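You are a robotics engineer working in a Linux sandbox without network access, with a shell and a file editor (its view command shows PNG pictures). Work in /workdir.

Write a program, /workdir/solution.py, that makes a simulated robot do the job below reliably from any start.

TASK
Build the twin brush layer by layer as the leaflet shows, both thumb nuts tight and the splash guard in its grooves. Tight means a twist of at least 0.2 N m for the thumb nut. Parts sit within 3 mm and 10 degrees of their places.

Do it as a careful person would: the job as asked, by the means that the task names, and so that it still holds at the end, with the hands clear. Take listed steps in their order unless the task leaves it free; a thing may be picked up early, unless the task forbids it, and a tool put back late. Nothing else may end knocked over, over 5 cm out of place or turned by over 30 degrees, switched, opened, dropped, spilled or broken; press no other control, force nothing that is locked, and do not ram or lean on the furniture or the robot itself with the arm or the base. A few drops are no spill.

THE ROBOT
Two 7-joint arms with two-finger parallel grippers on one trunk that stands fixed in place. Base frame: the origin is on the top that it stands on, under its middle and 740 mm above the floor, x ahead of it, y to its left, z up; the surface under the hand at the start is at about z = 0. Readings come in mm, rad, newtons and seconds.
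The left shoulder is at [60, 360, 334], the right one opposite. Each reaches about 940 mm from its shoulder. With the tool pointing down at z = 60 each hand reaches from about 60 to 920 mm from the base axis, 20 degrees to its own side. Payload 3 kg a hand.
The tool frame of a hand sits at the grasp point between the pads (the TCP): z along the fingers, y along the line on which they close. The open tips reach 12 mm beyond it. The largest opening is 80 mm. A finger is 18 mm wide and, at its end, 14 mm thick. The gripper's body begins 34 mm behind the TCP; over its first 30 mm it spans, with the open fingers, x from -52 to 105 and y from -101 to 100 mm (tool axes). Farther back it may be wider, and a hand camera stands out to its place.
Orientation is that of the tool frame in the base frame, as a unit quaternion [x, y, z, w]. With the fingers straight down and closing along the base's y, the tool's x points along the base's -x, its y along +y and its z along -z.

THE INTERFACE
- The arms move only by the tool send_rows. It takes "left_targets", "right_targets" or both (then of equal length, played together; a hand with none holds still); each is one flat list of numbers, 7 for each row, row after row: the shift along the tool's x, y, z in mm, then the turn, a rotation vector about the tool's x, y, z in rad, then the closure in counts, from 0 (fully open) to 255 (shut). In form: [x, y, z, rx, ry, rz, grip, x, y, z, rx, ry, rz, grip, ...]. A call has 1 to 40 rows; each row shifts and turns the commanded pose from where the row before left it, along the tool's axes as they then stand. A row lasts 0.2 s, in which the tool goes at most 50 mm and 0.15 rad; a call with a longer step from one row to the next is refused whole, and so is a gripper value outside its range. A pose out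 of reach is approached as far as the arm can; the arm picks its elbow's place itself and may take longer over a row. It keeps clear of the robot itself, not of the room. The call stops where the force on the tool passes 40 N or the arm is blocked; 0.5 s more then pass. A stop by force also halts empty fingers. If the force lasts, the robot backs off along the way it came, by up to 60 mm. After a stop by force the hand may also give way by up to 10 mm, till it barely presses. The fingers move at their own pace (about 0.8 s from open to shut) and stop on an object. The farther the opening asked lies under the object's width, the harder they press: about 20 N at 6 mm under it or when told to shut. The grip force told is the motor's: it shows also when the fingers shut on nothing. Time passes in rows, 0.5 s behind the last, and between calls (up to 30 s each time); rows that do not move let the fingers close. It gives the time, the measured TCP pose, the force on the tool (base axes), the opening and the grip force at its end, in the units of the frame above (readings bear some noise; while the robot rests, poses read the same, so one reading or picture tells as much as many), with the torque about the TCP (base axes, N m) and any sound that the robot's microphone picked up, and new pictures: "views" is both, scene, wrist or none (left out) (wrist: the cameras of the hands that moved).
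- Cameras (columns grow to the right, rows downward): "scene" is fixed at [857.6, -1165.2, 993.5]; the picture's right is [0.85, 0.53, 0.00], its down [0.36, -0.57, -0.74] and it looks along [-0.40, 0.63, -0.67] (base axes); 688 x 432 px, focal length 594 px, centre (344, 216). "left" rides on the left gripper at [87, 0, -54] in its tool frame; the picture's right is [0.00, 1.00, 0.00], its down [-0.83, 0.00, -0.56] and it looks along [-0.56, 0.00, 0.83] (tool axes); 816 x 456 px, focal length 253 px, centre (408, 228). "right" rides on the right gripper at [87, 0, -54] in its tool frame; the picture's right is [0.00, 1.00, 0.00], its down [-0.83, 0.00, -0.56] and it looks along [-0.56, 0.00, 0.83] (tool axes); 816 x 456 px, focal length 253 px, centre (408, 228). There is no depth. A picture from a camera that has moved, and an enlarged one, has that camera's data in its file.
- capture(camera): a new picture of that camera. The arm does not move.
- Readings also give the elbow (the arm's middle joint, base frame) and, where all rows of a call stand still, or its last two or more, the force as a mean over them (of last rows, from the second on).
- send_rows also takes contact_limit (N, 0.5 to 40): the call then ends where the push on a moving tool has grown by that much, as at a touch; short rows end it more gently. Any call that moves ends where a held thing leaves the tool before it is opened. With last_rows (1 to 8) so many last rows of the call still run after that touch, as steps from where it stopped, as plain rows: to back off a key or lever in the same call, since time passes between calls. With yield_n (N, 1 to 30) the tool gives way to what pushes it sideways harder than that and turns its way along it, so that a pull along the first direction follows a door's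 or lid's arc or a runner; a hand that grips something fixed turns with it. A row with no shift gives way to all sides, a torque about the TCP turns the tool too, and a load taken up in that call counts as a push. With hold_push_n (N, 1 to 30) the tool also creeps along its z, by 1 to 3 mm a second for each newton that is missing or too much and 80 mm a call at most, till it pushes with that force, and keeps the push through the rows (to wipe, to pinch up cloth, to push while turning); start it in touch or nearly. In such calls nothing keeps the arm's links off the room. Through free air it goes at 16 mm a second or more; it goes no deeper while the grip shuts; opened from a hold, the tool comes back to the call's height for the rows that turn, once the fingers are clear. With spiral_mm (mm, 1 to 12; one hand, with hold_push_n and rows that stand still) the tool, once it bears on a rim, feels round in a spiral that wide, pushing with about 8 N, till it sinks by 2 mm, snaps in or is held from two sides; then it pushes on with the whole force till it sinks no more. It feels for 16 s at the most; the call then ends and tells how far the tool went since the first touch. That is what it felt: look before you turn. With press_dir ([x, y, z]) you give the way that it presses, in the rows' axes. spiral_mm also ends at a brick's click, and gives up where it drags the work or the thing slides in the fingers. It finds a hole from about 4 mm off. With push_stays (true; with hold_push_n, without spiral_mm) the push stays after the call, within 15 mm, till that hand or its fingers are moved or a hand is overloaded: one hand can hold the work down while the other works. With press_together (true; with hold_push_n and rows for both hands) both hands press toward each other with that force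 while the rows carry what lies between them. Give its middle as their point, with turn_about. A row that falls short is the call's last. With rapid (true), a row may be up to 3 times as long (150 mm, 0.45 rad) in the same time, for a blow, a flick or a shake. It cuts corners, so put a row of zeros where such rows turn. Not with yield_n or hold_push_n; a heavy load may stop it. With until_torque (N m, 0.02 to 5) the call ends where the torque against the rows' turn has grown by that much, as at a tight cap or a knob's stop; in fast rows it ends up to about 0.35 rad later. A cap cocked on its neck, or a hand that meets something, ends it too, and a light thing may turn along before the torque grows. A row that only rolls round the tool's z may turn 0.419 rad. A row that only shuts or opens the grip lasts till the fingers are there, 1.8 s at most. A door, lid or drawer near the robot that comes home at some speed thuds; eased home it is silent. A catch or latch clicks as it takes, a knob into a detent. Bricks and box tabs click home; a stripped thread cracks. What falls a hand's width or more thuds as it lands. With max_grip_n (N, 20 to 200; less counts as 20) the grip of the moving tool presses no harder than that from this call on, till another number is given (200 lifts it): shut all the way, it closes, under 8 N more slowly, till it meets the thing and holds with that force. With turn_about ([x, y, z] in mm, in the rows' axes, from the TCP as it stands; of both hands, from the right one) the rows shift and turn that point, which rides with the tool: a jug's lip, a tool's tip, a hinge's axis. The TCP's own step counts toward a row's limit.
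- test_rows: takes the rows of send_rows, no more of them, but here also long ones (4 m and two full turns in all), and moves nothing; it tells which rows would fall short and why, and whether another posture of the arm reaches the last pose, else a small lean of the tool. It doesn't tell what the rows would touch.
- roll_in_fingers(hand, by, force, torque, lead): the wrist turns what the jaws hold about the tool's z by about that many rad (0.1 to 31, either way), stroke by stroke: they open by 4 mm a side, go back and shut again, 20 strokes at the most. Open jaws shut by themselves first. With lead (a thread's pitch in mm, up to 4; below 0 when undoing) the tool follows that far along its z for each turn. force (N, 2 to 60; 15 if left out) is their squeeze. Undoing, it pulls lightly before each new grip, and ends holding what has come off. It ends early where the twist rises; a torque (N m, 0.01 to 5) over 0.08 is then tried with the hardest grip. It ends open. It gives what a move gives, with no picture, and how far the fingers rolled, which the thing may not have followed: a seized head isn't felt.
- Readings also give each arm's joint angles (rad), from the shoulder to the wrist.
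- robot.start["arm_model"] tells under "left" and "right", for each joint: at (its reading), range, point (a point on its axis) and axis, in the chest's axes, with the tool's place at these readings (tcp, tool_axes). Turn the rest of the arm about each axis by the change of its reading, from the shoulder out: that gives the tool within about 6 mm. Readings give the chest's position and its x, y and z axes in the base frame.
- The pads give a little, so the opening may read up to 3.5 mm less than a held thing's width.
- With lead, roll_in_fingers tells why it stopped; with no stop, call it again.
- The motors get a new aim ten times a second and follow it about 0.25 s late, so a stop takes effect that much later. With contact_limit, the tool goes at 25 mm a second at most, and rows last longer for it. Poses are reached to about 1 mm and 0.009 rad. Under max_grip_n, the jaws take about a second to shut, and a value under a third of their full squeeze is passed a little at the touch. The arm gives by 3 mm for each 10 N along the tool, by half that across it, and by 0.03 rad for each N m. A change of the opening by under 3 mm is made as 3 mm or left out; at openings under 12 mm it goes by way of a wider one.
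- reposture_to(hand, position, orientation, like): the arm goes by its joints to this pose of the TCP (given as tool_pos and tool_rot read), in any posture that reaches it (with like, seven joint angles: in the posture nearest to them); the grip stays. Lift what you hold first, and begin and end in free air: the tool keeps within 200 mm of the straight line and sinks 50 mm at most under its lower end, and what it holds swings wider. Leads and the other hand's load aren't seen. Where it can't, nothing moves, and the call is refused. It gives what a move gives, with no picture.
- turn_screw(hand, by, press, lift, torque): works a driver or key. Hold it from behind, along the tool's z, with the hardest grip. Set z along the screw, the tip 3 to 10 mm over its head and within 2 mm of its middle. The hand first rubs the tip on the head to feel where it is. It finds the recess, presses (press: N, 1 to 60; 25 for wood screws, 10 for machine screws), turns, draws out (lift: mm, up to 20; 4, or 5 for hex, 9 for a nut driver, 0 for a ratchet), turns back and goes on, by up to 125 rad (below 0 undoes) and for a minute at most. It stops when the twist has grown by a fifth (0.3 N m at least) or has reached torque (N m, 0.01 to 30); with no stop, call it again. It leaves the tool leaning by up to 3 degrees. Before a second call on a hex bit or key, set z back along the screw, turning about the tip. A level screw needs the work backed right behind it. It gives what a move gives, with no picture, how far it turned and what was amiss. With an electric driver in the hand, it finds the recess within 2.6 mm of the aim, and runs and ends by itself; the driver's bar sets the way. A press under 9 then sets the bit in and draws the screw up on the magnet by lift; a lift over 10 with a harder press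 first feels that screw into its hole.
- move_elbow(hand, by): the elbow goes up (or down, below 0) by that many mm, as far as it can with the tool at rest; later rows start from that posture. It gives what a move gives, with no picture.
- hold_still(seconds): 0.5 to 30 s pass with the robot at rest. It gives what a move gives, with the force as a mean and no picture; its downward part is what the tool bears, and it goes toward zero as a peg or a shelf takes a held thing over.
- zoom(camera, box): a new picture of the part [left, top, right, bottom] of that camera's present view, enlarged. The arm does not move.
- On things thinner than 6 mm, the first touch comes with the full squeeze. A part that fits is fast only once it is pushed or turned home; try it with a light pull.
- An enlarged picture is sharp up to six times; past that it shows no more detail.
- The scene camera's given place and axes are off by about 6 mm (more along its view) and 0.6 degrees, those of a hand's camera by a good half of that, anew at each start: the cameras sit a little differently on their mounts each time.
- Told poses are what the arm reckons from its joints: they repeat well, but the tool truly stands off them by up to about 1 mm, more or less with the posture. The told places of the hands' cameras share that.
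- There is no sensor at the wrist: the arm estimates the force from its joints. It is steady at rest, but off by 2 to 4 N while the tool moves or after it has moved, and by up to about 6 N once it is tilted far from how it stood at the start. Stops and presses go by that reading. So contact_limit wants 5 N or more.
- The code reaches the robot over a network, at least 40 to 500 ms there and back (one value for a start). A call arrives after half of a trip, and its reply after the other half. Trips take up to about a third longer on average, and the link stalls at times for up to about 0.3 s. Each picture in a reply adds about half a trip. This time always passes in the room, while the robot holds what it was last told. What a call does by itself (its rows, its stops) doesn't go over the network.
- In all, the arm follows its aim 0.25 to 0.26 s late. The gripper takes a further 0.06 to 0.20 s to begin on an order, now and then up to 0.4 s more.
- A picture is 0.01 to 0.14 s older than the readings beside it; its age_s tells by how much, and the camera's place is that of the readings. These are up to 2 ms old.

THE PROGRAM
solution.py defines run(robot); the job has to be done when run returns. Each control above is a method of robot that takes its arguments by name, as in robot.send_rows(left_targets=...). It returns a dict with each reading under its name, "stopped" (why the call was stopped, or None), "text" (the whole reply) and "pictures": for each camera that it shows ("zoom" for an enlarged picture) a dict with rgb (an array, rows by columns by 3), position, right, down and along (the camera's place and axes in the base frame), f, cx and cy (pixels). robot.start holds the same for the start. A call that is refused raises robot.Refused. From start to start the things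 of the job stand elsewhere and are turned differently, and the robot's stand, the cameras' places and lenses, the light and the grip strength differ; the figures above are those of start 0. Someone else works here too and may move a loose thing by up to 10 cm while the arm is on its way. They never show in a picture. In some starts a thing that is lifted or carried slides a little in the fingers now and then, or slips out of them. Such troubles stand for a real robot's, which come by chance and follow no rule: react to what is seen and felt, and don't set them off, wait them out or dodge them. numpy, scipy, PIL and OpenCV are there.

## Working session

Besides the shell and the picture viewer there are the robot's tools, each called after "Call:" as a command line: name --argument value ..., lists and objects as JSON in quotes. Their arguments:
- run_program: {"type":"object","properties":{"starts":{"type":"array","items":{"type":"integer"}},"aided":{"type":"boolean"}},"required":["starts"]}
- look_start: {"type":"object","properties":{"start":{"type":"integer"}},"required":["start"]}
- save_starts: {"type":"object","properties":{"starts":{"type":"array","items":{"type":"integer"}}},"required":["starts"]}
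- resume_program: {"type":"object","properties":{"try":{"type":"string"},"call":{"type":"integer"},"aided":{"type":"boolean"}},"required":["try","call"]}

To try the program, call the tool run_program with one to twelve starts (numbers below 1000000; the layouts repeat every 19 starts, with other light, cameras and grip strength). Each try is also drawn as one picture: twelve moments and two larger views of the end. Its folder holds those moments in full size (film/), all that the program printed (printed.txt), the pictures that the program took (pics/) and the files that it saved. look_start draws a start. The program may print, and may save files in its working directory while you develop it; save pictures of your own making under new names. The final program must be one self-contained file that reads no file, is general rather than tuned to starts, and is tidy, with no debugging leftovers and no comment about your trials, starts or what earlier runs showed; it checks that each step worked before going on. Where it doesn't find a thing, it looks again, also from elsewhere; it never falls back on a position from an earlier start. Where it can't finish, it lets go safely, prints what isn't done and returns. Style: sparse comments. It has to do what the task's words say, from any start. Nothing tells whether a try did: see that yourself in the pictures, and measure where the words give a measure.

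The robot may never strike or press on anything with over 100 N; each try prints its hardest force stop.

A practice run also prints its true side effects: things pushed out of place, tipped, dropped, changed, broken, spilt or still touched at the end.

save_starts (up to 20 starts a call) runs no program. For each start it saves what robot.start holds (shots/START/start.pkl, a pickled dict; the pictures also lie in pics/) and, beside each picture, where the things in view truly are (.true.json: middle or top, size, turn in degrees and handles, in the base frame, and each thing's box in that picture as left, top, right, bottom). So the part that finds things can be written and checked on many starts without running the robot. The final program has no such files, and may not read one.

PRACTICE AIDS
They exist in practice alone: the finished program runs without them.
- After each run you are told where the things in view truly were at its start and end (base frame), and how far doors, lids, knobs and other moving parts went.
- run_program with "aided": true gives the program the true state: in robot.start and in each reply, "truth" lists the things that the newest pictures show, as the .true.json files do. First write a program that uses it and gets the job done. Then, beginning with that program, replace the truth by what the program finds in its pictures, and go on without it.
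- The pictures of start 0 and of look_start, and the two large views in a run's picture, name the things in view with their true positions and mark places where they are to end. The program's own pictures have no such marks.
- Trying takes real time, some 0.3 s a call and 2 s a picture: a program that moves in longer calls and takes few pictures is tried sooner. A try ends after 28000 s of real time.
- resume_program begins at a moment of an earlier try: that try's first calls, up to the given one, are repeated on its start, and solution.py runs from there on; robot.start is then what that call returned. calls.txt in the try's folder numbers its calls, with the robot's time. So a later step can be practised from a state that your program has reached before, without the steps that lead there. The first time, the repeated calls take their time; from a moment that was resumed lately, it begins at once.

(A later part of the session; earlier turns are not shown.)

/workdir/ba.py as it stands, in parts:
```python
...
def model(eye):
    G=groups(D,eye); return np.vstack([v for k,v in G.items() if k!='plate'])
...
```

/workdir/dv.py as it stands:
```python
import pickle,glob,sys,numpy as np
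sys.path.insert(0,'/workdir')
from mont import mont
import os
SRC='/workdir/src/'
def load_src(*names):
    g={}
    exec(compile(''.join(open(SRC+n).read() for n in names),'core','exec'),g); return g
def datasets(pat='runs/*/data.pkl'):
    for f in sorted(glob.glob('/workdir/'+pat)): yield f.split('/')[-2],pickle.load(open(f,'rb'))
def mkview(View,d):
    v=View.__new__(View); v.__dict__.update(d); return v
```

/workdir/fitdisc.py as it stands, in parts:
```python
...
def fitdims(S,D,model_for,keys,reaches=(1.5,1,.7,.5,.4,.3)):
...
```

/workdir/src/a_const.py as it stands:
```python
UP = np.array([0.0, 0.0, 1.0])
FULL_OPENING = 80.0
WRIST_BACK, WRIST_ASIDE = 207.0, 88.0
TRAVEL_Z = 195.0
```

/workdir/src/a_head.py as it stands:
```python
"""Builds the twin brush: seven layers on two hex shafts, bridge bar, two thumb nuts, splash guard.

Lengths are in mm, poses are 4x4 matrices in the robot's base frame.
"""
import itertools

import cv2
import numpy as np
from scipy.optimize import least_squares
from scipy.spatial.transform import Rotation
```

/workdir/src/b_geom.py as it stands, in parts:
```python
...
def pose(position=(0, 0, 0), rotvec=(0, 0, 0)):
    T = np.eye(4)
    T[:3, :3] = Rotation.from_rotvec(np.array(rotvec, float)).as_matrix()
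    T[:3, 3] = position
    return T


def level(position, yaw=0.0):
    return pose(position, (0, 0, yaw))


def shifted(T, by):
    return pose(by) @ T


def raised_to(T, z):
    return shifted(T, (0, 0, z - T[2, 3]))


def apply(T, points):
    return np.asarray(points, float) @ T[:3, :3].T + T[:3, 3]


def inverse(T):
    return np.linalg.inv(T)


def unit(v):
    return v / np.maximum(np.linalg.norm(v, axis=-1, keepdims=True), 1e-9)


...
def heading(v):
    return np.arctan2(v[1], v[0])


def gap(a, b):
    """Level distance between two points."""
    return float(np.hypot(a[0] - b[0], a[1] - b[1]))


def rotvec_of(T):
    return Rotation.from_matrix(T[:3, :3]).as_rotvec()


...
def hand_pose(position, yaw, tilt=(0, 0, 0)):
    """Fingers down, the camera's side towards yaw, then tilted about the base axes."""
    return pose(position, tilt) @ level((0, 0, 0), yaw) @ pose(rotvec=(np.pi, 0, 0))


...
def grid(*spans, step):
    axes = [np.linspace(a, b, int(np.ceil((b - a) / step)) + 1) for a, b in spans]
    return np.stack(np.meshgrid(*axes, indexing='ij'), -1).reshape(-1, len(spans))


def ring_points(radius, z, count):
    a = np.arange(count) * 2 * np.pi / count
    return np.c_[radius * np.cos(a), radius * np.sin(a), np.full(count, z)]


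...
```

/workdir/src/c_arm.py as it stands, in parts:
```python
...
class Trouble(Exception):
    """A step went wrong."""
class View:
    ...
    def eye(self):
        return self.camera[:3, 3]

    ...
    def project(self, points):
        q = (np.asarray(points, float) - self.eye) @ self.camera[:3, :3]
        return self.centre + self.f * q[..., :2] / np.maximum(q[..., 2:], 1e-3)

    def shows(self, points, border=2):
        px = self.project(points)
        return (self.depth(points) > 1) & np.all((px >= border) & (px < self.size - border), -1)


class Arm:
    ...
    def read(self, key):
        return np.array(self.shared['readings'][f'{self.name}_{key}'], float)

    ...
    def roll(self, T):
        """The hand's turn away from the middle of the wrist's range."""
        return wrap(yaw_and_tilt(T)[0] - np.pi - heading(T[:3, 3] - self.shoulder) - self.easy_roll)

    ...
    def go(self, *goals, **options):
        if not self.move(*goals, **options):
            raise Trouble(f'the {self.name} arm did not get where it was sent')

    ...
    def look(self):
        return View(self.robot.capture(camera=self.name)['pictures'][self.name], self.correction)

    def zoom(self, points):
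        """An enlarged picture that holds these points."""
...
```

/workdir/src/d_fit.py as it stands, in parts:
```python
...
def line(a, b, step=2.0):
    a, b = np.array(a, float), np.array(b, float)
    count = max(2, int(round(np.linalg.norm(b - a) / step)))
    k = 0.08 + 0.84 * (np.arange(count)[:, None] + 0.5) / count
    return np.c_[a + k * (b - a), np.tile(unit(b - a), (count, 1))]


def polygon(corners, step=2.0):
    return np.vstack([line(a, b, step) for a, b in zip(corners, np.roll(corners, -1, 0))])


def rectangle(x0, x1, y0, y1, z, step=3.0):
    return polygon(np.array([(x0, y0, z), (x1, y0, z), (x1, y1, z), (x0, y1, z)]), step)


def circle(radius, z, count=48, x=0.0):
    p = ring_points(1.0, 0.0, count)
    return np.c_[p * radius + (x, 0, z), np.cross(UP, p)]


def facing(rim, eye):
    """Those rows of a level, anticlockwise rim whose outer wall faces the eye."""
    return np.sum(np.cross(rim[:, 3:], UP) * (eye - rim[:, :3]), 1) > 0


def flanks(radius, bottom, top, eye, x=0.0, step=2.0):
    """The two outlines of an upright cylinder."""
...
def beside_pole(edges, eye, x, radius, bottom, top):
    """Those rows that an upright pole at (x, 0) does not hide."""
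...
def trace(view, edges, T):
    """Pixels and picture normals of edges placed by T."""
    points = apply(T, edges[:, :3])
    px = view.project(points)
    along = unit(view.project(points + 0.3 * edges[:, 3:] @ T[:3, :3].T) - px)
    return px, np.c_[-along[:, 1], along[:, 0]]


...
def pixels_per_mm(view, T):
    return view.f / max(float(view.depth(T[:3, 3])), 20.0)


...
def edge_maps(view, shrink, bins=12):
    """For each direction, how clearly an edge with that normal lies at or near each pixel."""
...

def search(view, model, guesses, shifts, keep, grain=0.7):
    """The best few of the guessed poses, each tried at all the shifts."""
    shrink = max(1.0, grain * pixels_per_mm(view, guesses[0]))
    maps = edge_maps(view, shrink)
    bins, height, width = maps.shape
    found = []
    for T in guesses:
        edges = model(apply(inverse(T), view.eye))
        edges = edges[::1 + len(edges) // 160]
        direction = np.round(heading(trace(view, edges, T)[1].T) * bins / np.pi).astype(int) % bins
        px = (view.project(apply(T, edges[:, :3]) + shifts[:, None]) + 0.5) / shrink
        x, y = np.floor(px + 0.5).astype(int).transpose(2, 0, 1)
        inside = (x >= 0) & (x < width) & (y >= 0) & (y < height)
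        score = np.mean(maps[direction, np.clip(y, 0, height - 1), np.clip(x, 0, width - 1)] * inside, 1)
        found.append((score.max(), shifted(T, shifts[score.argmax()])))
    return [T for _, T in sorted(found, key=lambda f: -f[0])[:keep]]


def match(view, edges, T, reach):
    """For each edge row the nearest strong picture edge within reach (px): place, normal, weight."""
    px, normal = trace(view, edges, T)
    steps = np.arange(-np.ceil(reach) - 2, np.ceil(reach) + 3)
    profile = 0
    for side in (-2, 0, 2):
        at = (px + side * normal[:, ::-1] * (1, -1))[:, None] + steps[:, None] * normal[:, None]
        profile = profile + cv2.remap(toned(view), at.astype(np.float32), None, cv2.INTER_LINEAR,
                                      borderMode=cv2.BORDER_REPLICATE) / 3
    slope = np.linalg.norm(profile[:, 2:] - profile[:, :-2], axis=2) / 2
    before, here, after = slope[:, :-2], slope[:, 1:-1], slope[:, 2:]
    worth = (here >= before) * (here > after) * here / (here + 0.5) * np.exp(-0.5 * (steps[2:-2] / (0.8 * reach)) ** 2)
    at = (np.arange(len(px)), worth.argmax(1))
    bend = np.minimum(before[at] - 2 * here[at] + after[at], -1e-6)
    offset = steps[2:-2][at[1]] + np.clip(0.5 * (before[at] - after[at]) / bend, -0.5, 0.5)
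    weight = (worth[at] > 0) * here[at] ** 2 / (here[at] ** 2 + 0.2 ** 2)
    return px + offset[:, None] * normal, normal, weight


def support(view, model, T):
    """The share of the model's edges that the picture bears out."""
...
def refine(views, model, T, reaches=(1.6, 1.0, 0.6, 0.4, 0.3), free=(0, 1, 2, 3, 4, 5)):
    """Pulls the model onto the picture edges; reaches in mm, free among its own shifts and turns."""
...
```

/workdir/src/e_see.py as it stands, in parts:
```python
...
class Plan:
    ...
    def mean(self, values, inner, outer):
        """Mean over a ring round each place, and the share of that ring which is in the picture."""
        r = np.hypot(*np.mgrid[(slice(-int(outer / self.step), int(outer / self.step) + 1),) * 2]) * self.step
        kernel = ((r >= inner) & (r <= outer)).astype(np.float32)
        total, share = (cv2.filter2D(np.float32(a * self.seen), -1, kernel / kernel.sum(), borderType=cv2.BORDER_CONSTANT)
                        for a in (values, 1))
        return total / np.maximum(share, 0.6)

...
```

View /workdir/v/a.png

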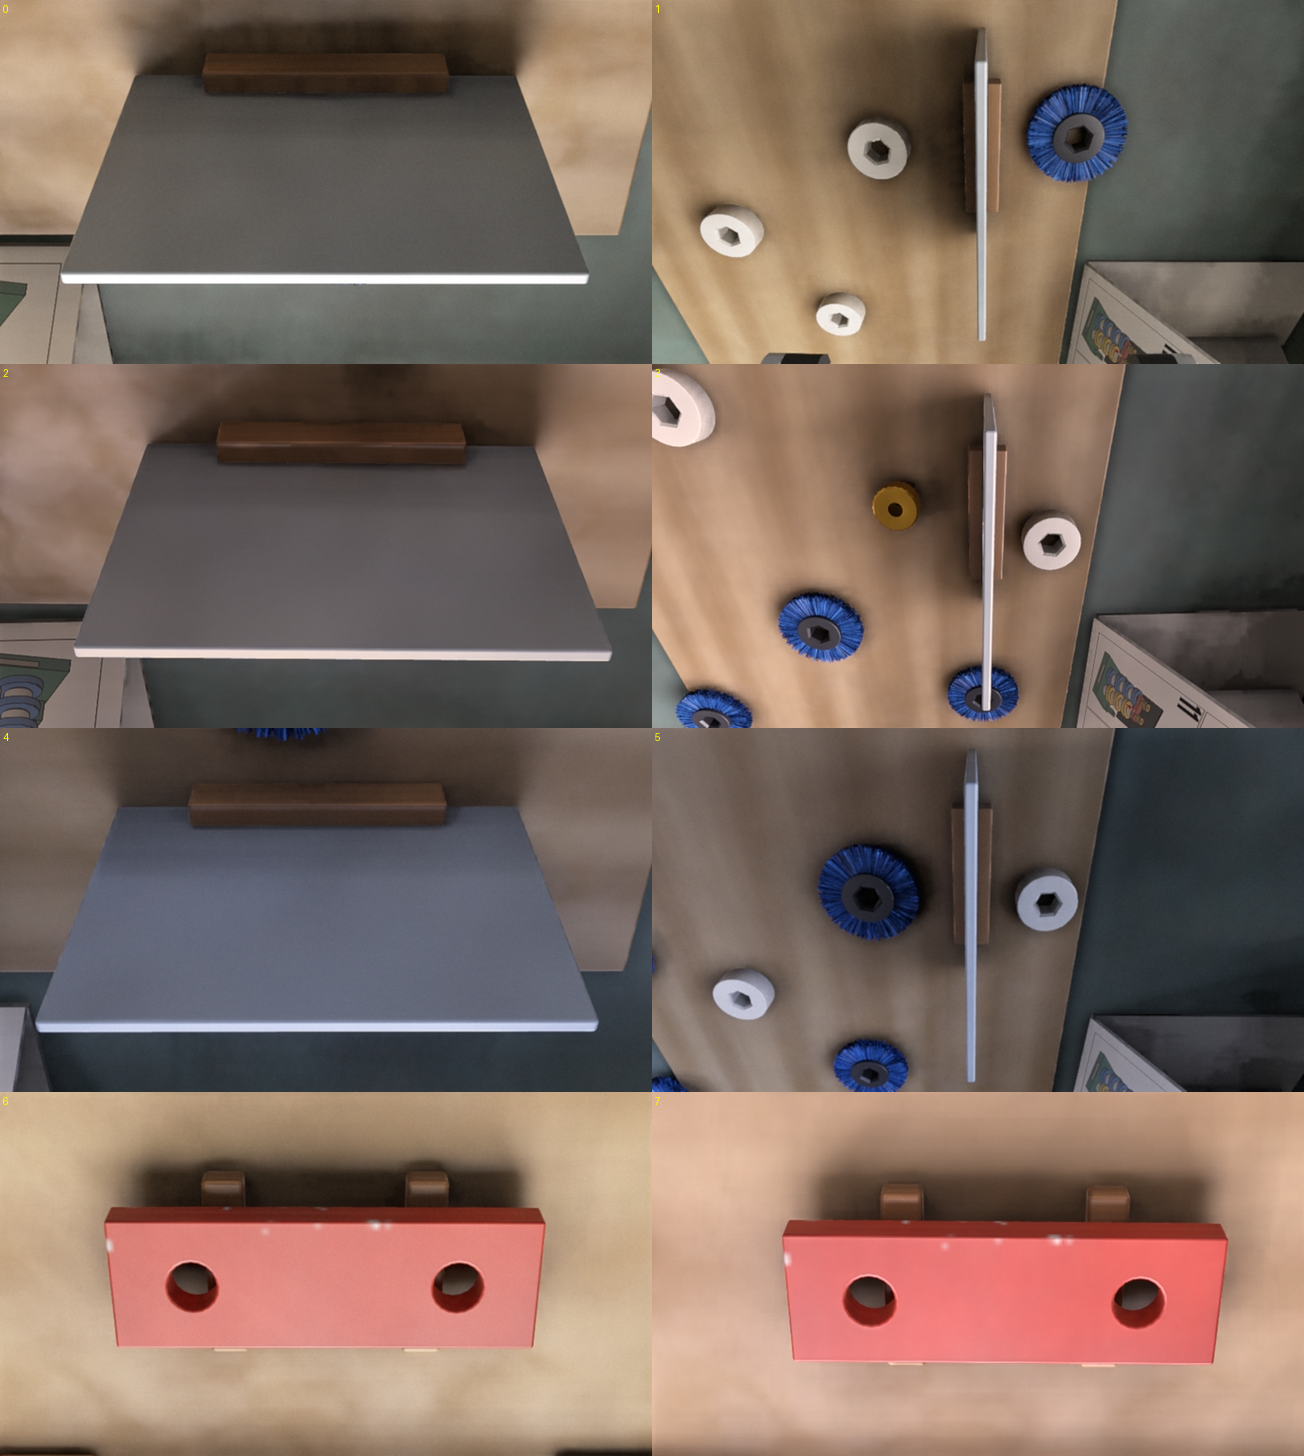

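```bash
cd /workdir; python3 - <<'E'
import re
s=open('src/d_fit.py').read()
s=s.replace('''def facing(rim, eye):''','''def block(half, eye, step):
    """The edges of a box that the eye sees."""
    rows = []
    for axis in range(3):
        for signs in itertools.product((-1, 1), repeat=2):
            middle, reach = np.insert(signs, axis, 0) * half, np.eye(3)[axis] * half
            if np.any(np.sign(middle) * eye > half):
                rows.append(line(middle - reach, middle + reach, min(step, half[axis] / 2)))
    return np.vstack(rows)


def facing(rim, eye):''')
a=s.index('def search('); b=s.index('def match(')
s=s[:a]+'''def search(views, model, guesses, shifts, keep, grain=0.7):
    """The best few of the guessed poses, each tried at all the shifts."""
    scores = np.zeros((len(guesses), len(shifts)))
    for view in views:
        shrink = max(1.0, grain * pixels_per_mm(view, guesses[0]))
        maps = np.pad(edge_maps(view, shrink), ((0, 0), (1, 1), (1, 1)))
        bins, height, width = maps.shape
        for score, T in zip(scores, guesses):
            edges = model(apply(inverse(T), view.eye))
            edges = edges[np.linspace(0, len(edges) - 1, min(len(edges), 140)).astype(int)]
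            direction = np.round(heading(trace(view, edges, T)[1].T) * bins / np.pi).astype(int) % bins
            px = (view.project(apply(T, edges[:, :3]) + shifts[:, None]) + 0.5) / shrink + 1.25
            x, y = np.clip(px, 0, (width - 1, height - 1)).astype(int).transpose(2, 0, 1)
            score += maps[direction, y, x].mean(1)
    return [shifted(guesses[k], shifts[scores[k].argmax()]) for k in np.argsort(-scores.max(1))[:keep]]


'''+s[b:]
s=s.rstrip()+'''


def best_fit(views, model, guesses, shifts, keep=3, grain=0.7, free=(0, 1, 2, 3, 4, 5)):
    """The pose that the pictures bear out best, and how well."""
    reaches = (2.5 * grain, 1.6 * grain, 1.0, 0.6, 0.4, 0.3)
    fits = [refine(views, model, T, reaches, free) for T in search(views, model, guesses, shifts, keep, grain)]
    return max(((T, np.mean([support(view, model, T) for view in views])) for T in fits), key=lambda fit: fit[1])


'''
open('src/d_fit.py','w').write(s)
E
cat > src/f_models.py <<'E'
# ---------------------------------------------------------------- the things' outlines

def base_model(eye, built=PLATE_Z):
    """The base with its shafts and posts, its shafts filled up to the height `built`."""
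    plate = rectangle(-73.0, 73.0, -45.0, 60.2, 24.2, 7.0)
    rows = [plate[~facing(plate, eye)]]
    for side in (-1, 1):
        x = side * SHAFT_X
        corners = ring_points(7.04, SHOULDER_Z, 12)[1::2] + (x, 0, 0)
        flats = np.vstack([line(a, b, 2.0) for a, b in zip(corners, np.roll(corners, -1, 0))])
        front = facing(flats, eye)
        if built < SHOULDER_Z - 10:
            turning = front[::len(flats) // 6] != np.roll(front[::len(flats) // 6], 1)
            rows += [flats[front]] + [line(c, c + (built + 5 - SHOULDER_Z) * UP, 5.0) for c in corners[turning]]
        if built < TIP_Z - 10:
            rows += [flanks(4.06, max(built + 2, 128), TIP_Z - 3, eye, x), circle(3.06, TIP_Z, 20, x)]
        for outline in ([(57, 43), (72, 43), (72, 57.2), (57, 57.2)], [(57, 46.35), (66.25, 46.35), (66.25, 54.35), (57, 54.35)]):
            rows += [line((side * a[0], a[1], POST_Z), (side * b[0], b[1], POST_Z), 2.2) for a, b in zip(outline, outline[1:])]
    rows = np.vstack(rows)
    for side in (-1, 1) if built > PLATE_Z else ():
        rows = rows[beside_pole(rows, eye, side * SHAFT_X, 30.0, PLATE_Z, min(built, SHOULDER_Z + 6))]
    return rows


def hex_hole():
    return np.vstack([polygon(ring_points(8.9, 7.0, 6), 1.7), polygon(ring_points(7.4, 5.5, 6), 1.5)])


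def ring_model(eye):
    near = facing(circle(14.7, 7), eye)
    return np.vstack([hex_hole(), circle(14.85, 6.7)[~near], circle(14.6, 6.8)[near]])


def spacer_model(eye):
    foot = circle(17.5, -6.6)
    return np.vstack([hex_hole(), circle(17.4, 6.75), foot[facing(foot, eye)], flanks(17.5, -5, 5, eye)])


def bar_model(eye):
    holes = [circle(5.0, 4.5, 24, side * SHAFT_X) for side in (-1, 1)]
    return np.vstack([block(BAR_HALF, eye, 5.0), *holes])


def guard_model(eye):
    edges = block(GUARD_HALF, eye, 5.0)
    return edges[(edges[:, 2] > -45) | (np.abs(edges[:, 0]) > 45)]


E
cat >> src/a_const.py <<'E'
SHAFT_X, PLATE_Z, SHOULDER_Z, TIP_Z, POST_Z = 26.0, 25.0, 117.8, 145.9, 50.45
BAR_HALF = np.array([42.0, 13.0, 4.5])
GUARD_HALF = np.array([65.5, 2.0, 50.0])
E
cat > s.py <<'E'
from fitdisc import *
globals().update(load_src('a_head.py','a_const.py','b_geom.py','c_arm.py','d_fit.py','f_models.py'))
X=pickle.load(open('ba.pkl','rb'))
Lb=[];Lg=[]
for n,d in datasets():
    x=X[n]; C=pose(x[:3],x[3:6]); B=level(x[6:9]*(1,1,0),x[9])
    def V(k): v=mkview(View,d[k]); v.camera=v.told@C; return v
    v=V('bar0'); T,q=best_fit([v],bar_model,[B@level((0,-100,20.5))],grid((-6,6),(-6,6),(0,0),step=.7)); Lb.append([v,T])
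    f=lambda T:((inverse(B)@T)[:3,3].round(1),np.degrees(rotvec_of(inverse(B)@T)).round(1))
    print(n,'bar',*f(T),round(q,2))
    for k in('guard0','guard1'):
        v=V(k); T,q=best_fit([v],guard_model,[B@level((-305,100,59))],grid((-6,6),(-6,6),(0,0),step=.7)); print('   ',k,*f(T),round(q,2))
        if k=='guard0': Lg.append([v,T])
    t=__import__('time').time()
    sh=grid((-420,420),(-140,170),(0,0),step=3)@B[:3,:3].T
    T,q=best_fit([V('surveyB'),V('surveyC'),V('surveyA')],guard_model,[B@level((0,0,59),a) for a in(0,np.pi/2)],sh,2,3,free=(0,1,5)); print('    search',*f(T),round(q,2),round(__import__('time').time()-t,1))
D=dict(a=42.,b=13.,c=4.5,r=5.,zr=4.5)
def bm(d): return lambda eye:np.vstack([block(np.array([d['a'],d['b'],d['c']]),eye,5.01)]+[circle(d['r'],d['zr'],24,s*26) for s in(-1,1)])
fitdims(Lb,D,bm,['a','b','r','zr'],(.6,.4))
D=dict(a=65.5,b=2.,c=50.)
def gm(d):
    def m(eye):
        e=block(np.array([d['a'],d['b'],d['c']]),eye,5.01); return e[(e[:,2]>-45)|(abs(e[:,0])>45.5)]
    return m
fitdims(Lg,D,gm,['a','b'],(.6,.4))
E
python3 s.py
```

```text
009_start1 bar [   0.4 -100.6   21. ] [-1.5 -0.  -0. ] 0.84
    guard0 [-306.1   98.6   59.1] [-0.1  0.1  0.1] 0.65
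    guard1 [-306.4   98.6   59.5] [0.1 0.2 0.2] 0.82
    search [-301.5   98.    59. ] [ 0.   0.  -1.1] 0.33 1.2
009_start13 bar [ -0.2 -99.5  19.3] [-0.4  0.3 -0.1] 0.83
    guard0 [-304.6  101.3   58.3] [-0.3  0.1 -0.1] 0.57
    guard1 [-304.9   99.9   59.9] [-0.3  0.  -0.1] 0.71
    search [-326.3   32.6   59. ] [ 0.   0.  89.5] 0.21 1.1
009_start16 bar [  -0.3 -100.5   20.5] [-1.3  0.1  0. ] 0.82
    guard0 [-304.9  100.7   58.3] [-0.2  0.1  0.1] 0.69
    guard1 [-305.1  100.4   58.9] [-0.2  0.2  0.1] 0.82
    search [-306.1  100.2   59. ] [ 0.   0.  -0.2] 0.45 1.0
009_start4 bar [  0.3 -99.8  20. ] [-1.3  0.   0. ] 0.78
    guard0 [-305.    99.3   58.5] [ 0.1 -0.   0.1] 0.71
    guard1 [-305.2   98.6   58.4] [-0.1  0.1  0.1] 0.81
    search [-304.2   98.6   59. ] [ 0.   0.  -0.5] 0.47 1.1
009_start5 bar [  -0.  -100.    19.4] [-1.4  0.  -0. ] 0.82
    guard0 [-304.9  100.7   57.7] [-0.3  0.1  0.1] 0.68
    guard1 [-301.5   99.8   61.4] [0.1 0.6 0.3] 0.75
    search [-304.2  100.6   59. ] [0.  0.  0.1] 0.48 1.1
009_start9 bar [ -0.4 -99.6  19.9] [-0.8 -0.1 -0.1] 0.82
    guard0 [-304.8  101.5   58.4] [0.3 0.  0. ] 0.61
    guard1 [-304.8  101.1   58.8] [0.  0.1 0.2] 0.84
    search [-305.8  100.9   59. ] [0.  0.  0.1] 0.44 1.1
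0.6 0.454 {'a': 41.94, 'b': 12.92, 'c': 4.5, 'r': 5.03, 'zr': 4.56}
0.4 0.343 {'a': 41.93, 'b': 12.91, 'c': 4.5, 'r': 5.04, 'zr': 4.59}
0.6 0.397 {'a': 65.36, 'b': 1.7, 'c': 50.0}
0.4 0.281 {'a': 65.36, 'b': 1.62, 'c': 50.0}
```

```bash
cd /workdir; python3 - <<'E'
s=open('src/f_models.py').read()
s=s.replace("np.vstack([block(BAR_HALF, eye, 5.0), *holes])","np.vstack([block(BAR_HALF - 0.08, eye, 5.0), *holes])").replace("block(GUARD_HALF, eye, 5.0)","block(GUARD_HALF - 0.2, eye, 5.0)")
s=s.replace('''def bar_model''','''def nut_model(eye):
    return np.vstack([circle(11.5, 9.0), circle(4.0, 9.0, 24)])


def bar_model''')
open('src/f_models.py','w').write(s)
E
cat > src/e_see.py <<'E'
# ---------------------------------------------------------------- spotting things by colour

def ramp(x, low, high):
    return np.clip((x - low) / (high - low), 0, 1)


class Plan:
    """A picture redrawn as seen from straight above, true to scale at the height z."""

    def __init__(self, view, frame, across, along, z, step=2.0):
        u, v = np.meshgrid(np.arange(*across, step), np.arange(*along, step))
        self.step = step
        self.points = apply(frame, np.dstack([u, v, np.full(u.shape, float(z))]))
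        self.seen = np.float32(view.shows(self.points, 0))
        rgb = cv2.remap(np.float32(view.rgb), np.float32(view.project(self.points)), None, cv2.INTER_LINEAR,
                        borderMode=cv2.BORDER_REPLICATE)
        self.r, self.g, self.b = np.log(rgb + 6).transpose(2, 0, 1)

    def offsets(self, radius):
        count = int(radius / self.step)
        return np.mgrid[-count:count + 1, -count:count + 1] * self.step

    def mean(self, values, mask):
        kernel = np.float32(mask) / np.sum(mask)
        return cv2.filter2D(np.float32(values * self.seen), -1, kernel, borderType=cv2.BORDER_CONSTANT)

    def around(self, values, inner, outer):
        r = np.hypot(*self.offsets(outer))
        return self.mean(values, (r >= inner) & (r <= outer))

    def pale(self, width):
        """By how much each place outshines its surroundings in blue, if it is narrower than width."""
        return cv2.morphologyEx(self.b, cv2.MORPH_TOPHAT, np.uint8(np.hypot(*self.offsets(width / 2)) <= width / 2))

    def likeness(self, kind):
        r, g, b, around = self.r, self.g, self.b, self.around
        yellow = ramp(g - b, 0.5, 0.9) * ramp(r - g, 0.75, 0.55)
        if kind == 'base':
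            return around(ramp(np.minimum(g - r, 3 * (g - b) + 0.4), 0.1, 0.6), 0, 50)
        if kind in ('blue ring', 'yellow ring'):
            colour = yellow if kind == 'yellow ring' else ramp(b - r, 0.35, 0.8)
            return around(colour, 16, 26) - around(colour, 36, 44) - 0.6 * around(colour, 0, 11)
        if kind == 'thumb nut':
            return around(yellow, 5, 11) - 2 * around(yellow, 22, 32)
        if kind == 'bridge bar':
            return 2.3 * around(ramp(r - g - np.maximum(g - b, 0), 0.2, 0.5), 0, 42)
        if kind == 'spacer':
            white = ramp(self.pale(30), 0.1, 0.45) * ramp(np.abs(b - r), 0.8, 0.5)
            return around(white, 9, 16) - around(white, 22, 28) - 0.3 * around(white, 0, 5)
        ridge, (y, x) = ramp(self.pale(12), 0.03, 0.25), self.offsets(64)
        strips = [(np.abs(x * np.sin(a) - y * np.cos(a)) < 1.8) & (np.hypot(x, y) < 64) for a in np.radians(np.arange(0, 180, 4))]
        return np.max([self.mean(ridge, strip) for strip in strips], 0) - around(ridge, 0, 64)

    def peaks(self, score, least, apart):
        score, found = score.copy(), []
        while score.max() > least:
            at = np.unravel_index(score.argmax(), score.shape)
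            found.append((float(score[at]), self.points[at]))
            score[np.linalg.norm(self.points - self.points[at], axis=2) < apart] = -np.inf
        return found


E
cat > s.py <<'E'
from dv import *
import cv2
globals().update(load_src('a_head.py','a_const.py','b_geom.py','c_arm.py','d_fit.py','e_see.py'))
X=pickle.load(open('ba.pkl','rb'))
for n,d in datasets():
    x=X[n]; B=level(x[6:9]*(1,1,0),x[9]); print(n)
    for kind,z,ap in (('spacer',21,30),('splash guard',109,80)):
      for k in 'ABC':
        v=mkview(View,d['survey'+k]); v.camera=v.told@pose(x[:3],x[3:6])
        P=Plan(v,B,(-500,520),(-330,200),z); loc=apply(inverse(B),P.points)
        ray=unit(P.points-v.eye); ok=(ray[...,2]<-0.6)&((abs(loc[...,0])>85)|(abs(loc[...,1]-8)>65))
        T=[t for t in d['truth'] if t['name'].startswith(kind)] or [dict(centre=apply(B,(-305,100,0)))]
        o=[]
        for s,p in P.peaks(P.likeness(kind)*ok,0.25,ap):
            hit=any(gap(t['centre'],p)<15 for t in T)
            o.append('%d'%(100*s)+('' if hit else '@%d,%d'%tuple(apply(inverse(B),p)[:2])))
        print('  ',k,kind[:3],' '.join(o[:7]),end=' |')
      print()
E
python3 s.py
```

```text
009_start1
   A spa 99 99 83 75 67@212,74 51@126,-123 29@214,-71 |   B spa 99 97 89 49@-44,123 38@-30,186 33@-180,186 33@-488,-21 |   C spa 95 93 90 38@-180,187 34@-464,-110 27@-486,-76 26@-266,91 |
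   A spl 53@154,128 51@94,196 37@68,114 34@146,22 32@74,-123 30@150,-79 26@368,-104 |   B spl 87 70@-282,-105 52@-92,132 50@-86,-110 49@-412,-35 35@-202,-108 34@-230,102 |   C spl 79 69@-312,-68 43@-438,-14 34@-232,-70 32@-216,170 31@-190,4 31@-390,100 |
009_start13
   A spa 99 94 70@144,20 60 39@64,170 38@204,-157 35@504,-168 |   B spa 97 93 90 85 66@-159,-94 36@-29,192 34@-486,-120 |   C spa 97 79 73@-161,-96 31@-264,91 31@-458,-148 29@-207,182 29@-494,-176 |
   A spl 57@100,128 49@182,115 43@140,198 38@60,197 34@146,-1 32@324,12 31@38,-134 |   B spl 92 67@-263,-104 57@-183,-106 54@-117,138 49@-89,-108 47@-213,68 39@-135,-30 |   C spl 87 66@-297,-64 50@-217,-66 45@-166,5 43@-227,107 40@-389,-86 36@-471,-84 |
009_start16
   A spa 99 96 92@146,58 71 55@86,-107 35@184,-163 35@504,-166 |   B spa 98 86 84 54 35@-40,188 31@-472,-145 30@-486,-117 |   C spa 98 84 35@-170,180 29@-498,-155 27@-262,94 |
   A spl 52@156,198 49@116,128 35@88,38 34@168,54 33@384,148 32@108,-101 27@76,198 |   B spl 89 59@-286,-95 47@-154,-107 44@-96,134 43@-394,-93 43@-230,102 35@-260,-13 |   C spl 77 58@-320,-55 47@-428,-69 41@-240,-61 31@-290,22 30@-388,102 29@-228,102 |
009_start4
   A spa 94 92 91 78 60@146,22 60@242,-73 47@234,-209 |   B spa 88 85 42 36@-485,-117 34@-28,-130 32@-30,180 32@-484,-166 |   C spa 92 46 32@-318,178 31@-398,76 28@-186,186 |
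   A spl 70@88,136 47@143,196 37@225,-49 34@199,55 31@8,135 31@102,48 31@186,-120 |   B spl 88 71@-188,-107 64@-268,-106 53@-100,142 41@-108,-107 37@-348,-114 35@-420,-77 |   C spl 83 64@-290,-65 57@-210,-70 41@-472,-87 39@-384,-85 34@-220,182 32@-358,32 |
009_start5
   A spa 100 99 93 69@138,-7 44@214,-193 39@504,-165 33@306,-231 |   B spa 98 89 88 36@-484,-118 32@-158,189 31@-198,189 29@-34,195 |   C spa 95 82 31@-264,93 28@-208,177 26@-412,75 26@-496,-158 |
   A spl 53@81,137 36@135,197 32@152,-10 31@320,-64 31@196,-169 28@142,-108 26@86,40 |   B spl 91 72@-237,-105 54@-104,135 46@-318,-104 45@-228,101 44@-153,-105 40@-414,-76 |   C spl 85 73@-288,-64 59@-208,-66 48@-498,131 44@-426,-68 38@-226,101 37@-194,175 |
009_start9
   A spa 98 98 97 91 70@81,-247 55@137,-6 54@221,-265 |   B spa 97 83 40 40@-28,176 33@-494,-138 29@-412,123 29@-462,-178 |   C spa 91 85 32@-162,184 30@-264,94 28@-456,-150 27@-410,78 |
   A spl 50@122,132 37@173,193 35@88,44 33@205,58 32@138,-19 28@130,-197 |   B spl 92 62@-282,-104 57@-92,138 48@-132,-105 45@-230,102 42@-406,-83 36@-160,-17 |   C spl 82 79@-288,-53 46@-500,174 38@-198,24 36@-370,-72 32@-164,-66 32@-388,102 |
```

```bash
cd /workdir; cat > src/g_kinds.py <<'E'
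# ---------------------------------------------------------------- kinds of things

@dataclass
class Kind:
    name: str
    count: int
    model: object
    half: tuple
    symmetry: float
    colour_z: float
    least_colour: float
    least_support: float

    @property
    def radius(self):
        return float(np.hypot(*self.half[:2])) if self.symmetry == np.pi else self.half[0]

    def turns(self):
        """Turns about its axis that a search has to try."""
        step = {0: 1.0, np.pi / 3: np.pi / 12, np.pi: np.pi / 60}[self.symmetry]
        return [level((0, 0, 0), a) for a in np.arange(0, max(self.symmetry, 0.5), step)]

    def extent(self, T, margin):
        return apply(T, grid(*[(-h - margin, h + margin) for h in self.half[:2]], (-self.half[2], self.half[2]), step=500))


BLUE = Kind('blue ring', 4, ring_model, (29.0, 29.0, 7.0), np.pi / 3, 21, 0.3, 0.45)
YELLOW = Kind('yellow ring', 3, ring_model, (29.0, 29.0, 7.0), np.pi / 3, 21, 0.3, 0.45)
SPACER = Kind('spacer', 7, spacer_model, (17.5, 17.5, 7.0), np.pi / 3, 21, 0.35, 0.45)
NUT = Kind('thumb nut', 2, nut_model, (13.0, 13.0, 9.0), 0, 25, 0.35, 0.3)
BAR = Kind('bridge bar', 1, bar_model, tuple(BAR_HALF), np.pi, 25, 0.25, 0.45)
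GUARD = Kind('splash guard', 1, guard_model, tuple(GUARD_HALF), np.pi, 109, 0.6, 0.4)
KINDS = (BLUE, YELLOW, BAR, GUARD, NUT, SPACER)


@dataclass(eq=False)
class Thing:
    kind: Kind
    pose: np.ndarray

    @property
    def place(self):
        return self.pose[:3, 3]


def identify(view, kind, top, within):
    """Fits a thing in any turn, flat or leaning, whose top face was spotted near this place."""
    tilts = [(0, 0, 0)] + (list(ring_points(0.35, 0, 6)) if kind.symmetry != np.pi else [])
    guesses = [pose(top, tilt) @ turn @ pose((0, 0, -kind.half[2])) for tilt in tilts for turn in kind.turns()]
    grain = 1.5 if kind.symmetry == np.pi else 0.7
    return best_fit([view], kind.model, guesses, grid((-within, within), (-within, within), (0, 0), step=1.2 * grain), 4, grain)


E
sed -i 's/^import itertools$/import itertools\nfrom dataclasses import dataclass/' src/a_head.py
cat > src/dev_stage1.py <<'E'
import pickle, time
class Job:
    def __init__(self, robot):
        shared = {'readings': robot.start}
        self.robot, self.right, self.left = robot, Arm(robot, 'right', shared), Arm(robot, 'left', shared)
        self.base, self.things, self.built = None, [], PLATE_Z
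        self.log = []

    def keep(self, tag, view, **more):
        self.log.append(dict(tag=tag, view={k: v for k, v in view.__dict__.items() if k != 'toned'}, **more))

    def over(self, u, v, z, yaw):
        return self.base @ hand_pose((u, v, z), np.radians(yaw))

    def base_view(self, arm, base):
        return arm.zoom(apply(base, np.vstack([grid((-85, 85), (-55, 70), (20, 20), step=200), grid((-35, 35), (-8, 8), (150, 150), step=200)])))

    def find_base(self):
        arm = self.right
        for position, yaw in (((380, -330, 400), 200), ((330, -80, 400), 225), ((330, -560, 400), 160)):
            arm.go(hand_pose(position, np.radians(yaw)))
            view = arm.look(); self.keep('over', view)
            plan = Plan(view, np.eye(4), (100, 900), (-800, 400), PLATE_Z, 4.0)
            for c, spot in plan.peaks(plan.likeness('base'), 0.15, 120)[:3]:
                view = arm.zoom(spot + grid((-110, 110), (-110, 110), (0, 100), step=300))
                guesses = [level(spot * (1, 1, 0), a) for a in np.radians(np.arange(0, 360, 3))]
                base, quality = best_fit([view], base_model, guesses, grid((-32, 32), (-32, 32), (0, 0), step=2.0), 6, 1.8, (0, 1, 2, 5))
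                print('base', round(c, 2), base[:3, 3].round(1), np.degrees(heading(base[:3, 0])).round(1), round(quality, 2)); self.keep('findbase', view, spot=spot)
                if quality > 0.4:
                    self.base = raised_to(base, 0.0)
                    return
        raise Trouble('the base was not found')

    def calibrate(self, arm):
        """Looks at the base from three sides and works out how the camera really sits on the hand."""
        place = apply(self.base, (0, 0, 215))
        middle = heading(place - arm.shoulder) + np.pi + arm.easy_roll
        anchors = np.array([(x, y, z) for x in (-1, 1) for y, z in ((0, TIP_Z), (0, 70), (50, POST_Z))]) * (45, 1, 1)
        views, seen = [], []
        for roll in np.radians((110, 0, -110)) * np.sign(arm.easy_roll):
            arm.go(hand_pose(place, middle + roll))
            view = self.base_view(arm, self.base)
            guesses = [shifted(self.base @ level((0, 0, 0), a), (0, 0, z)) for a in (-0.03, 0, 0.03) for z in (-6, 0, 6)]
            T, quality = best_fit([view], base_model, guesses, grid((-12, 12), (-12, 12), (0, 0), step=1.0), 3, 0.9)
            print('cal', round(quality, 2), end=' '); self.keep('cal', view)
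            views.append(view)
            seen.append(apply(inverse(view.camera) @ T, anchors))

        def misses(x):
            rows = [x[:3] / (3, 3, 6), x[3:6] / 0.007]
            for view, a in zip(views, seen):
                b = apply(inverse(view.told @ pose(x[:3], x[3:6])) @ level((*x[6:8], 0), x[8]), anchors)
                rows.append((a[:, :2] - b[:, :2] / b[:, 2:] * a[:, 2:]).ravel() / 0.3)
            return np.concatenate(rows)

        x = least_squares(misses, np.r_[np.zeros(6), self.base[:2, 3], heading(self.base[:3, 0])], x_scale='jac').x
        print(x[:3].round(1), np.degrees(x[3:6]).round(2), x[6:8].round(1), np.degrees(x[8]).round(2), (0.3 * misses(x)[6:].std()).round(2))
        arm.correction, self.base = pose(x[:3], x[3:6]), level((*x[6:8], 0), x[8])

    def spot(self, arm):
        view = arm.look(); self.keep('survey', view)
        plans = {z: Plan(view, self.base, (-500, 520), (-330, 200), z) for z in {k.colour_z for k in KINDS}}
        for kind in KINDS:
            plan = plans[kind.colour_z]
            local = apply(inverse(self.base), plan.points)
            usable = (unit(plan.points - view.eye)[..., 2] < -0.66) & ((np.abs(local[..., 0]) > 85) | (np.abs(local[..., 1] - 8) > 65))
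            for c, top in plan.peaks(plan.likeness(kind.name) * usable, kind.least_colour, 1.6 * kind.radius):
                if sum(t.kind is kind for t in self.things) >= kind.count: break
                if any(gap(t.place, top) < 8 + min(t.kind.half[:2]) + 0.5 * min(kind.half[:2]) for t in self.things):
                    continue
                close = arm.zoom(top + grid(*[(-kind.radius - 15, kind.radius + 15)] * 2, (-2 * kind.half[2], 0), step=500))
                T, quality = identify(close, kind, top, 20 if kind.symmetry == np.pi else 11)
                self.keep('close', close, kind=kind.name, top=top, colour=c, T=T, quality=quality)
                if quality > kind.least_support:
                    self.things.append(Thing(kind, T))

def run(robot):
    t0 = time.time(); job = Job(robot); L, R = job.left, job.right
    try:
        L.go(raised_to(L.pose, 400), hand_pose((280, 260, 420), np.pi))
        R.go(raised_to(R.pose, 400))
        job.find_base(); job.calibrate(R)
        for q in ((330, -40, 330, 180), (60, -60, 330, 180), (-60, -20, 330, 0), (-280, 150, 330, 0)):
            R.go(raised_to(R.aim, 330), job.over(*q)); job.spot(R)
        print({k.name: sum(t.kind is k for t in job.things) for k in KINDS})
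        R.go(job.over(0, 0, 260, 270))
        for t in job.things:
            if t.kind is NUT:
                for z in (95, 40):
                    T = hand_pose(t.place + (0, 0, z), np.radians(135))
                    if gap(t.place, apply(job.base, (-305, 100, 0))) > 150 and gap(t.place, (0, 0)) > 170 and R.reaches(raised_to(T, 260), T):
                        R.go(raised_to(T, max(260 * (z > 50), 100)), T); job.keep('nut', R.zoom(NUT.extent(t.pose, 10)), T=t.pose)
                R.go(raised_to(R.aim, 260))
    finally:
        pickle.dump(dict(log=job.log, truth=robot.start['truth'], base=job.base), open('s1.pkl', 'wb'))
        print('real', round(time.time() - t0), R.shared['readings']['time'])
E
cd src; cat a_head.py a_const.py b_geom.py c_arm.py d_fit.py e_see.py f_models.py g_kinds.py dev_stage1.py > ../solution.py; cd ..; python3 -c "import solution"
```

```text
(no output)
```

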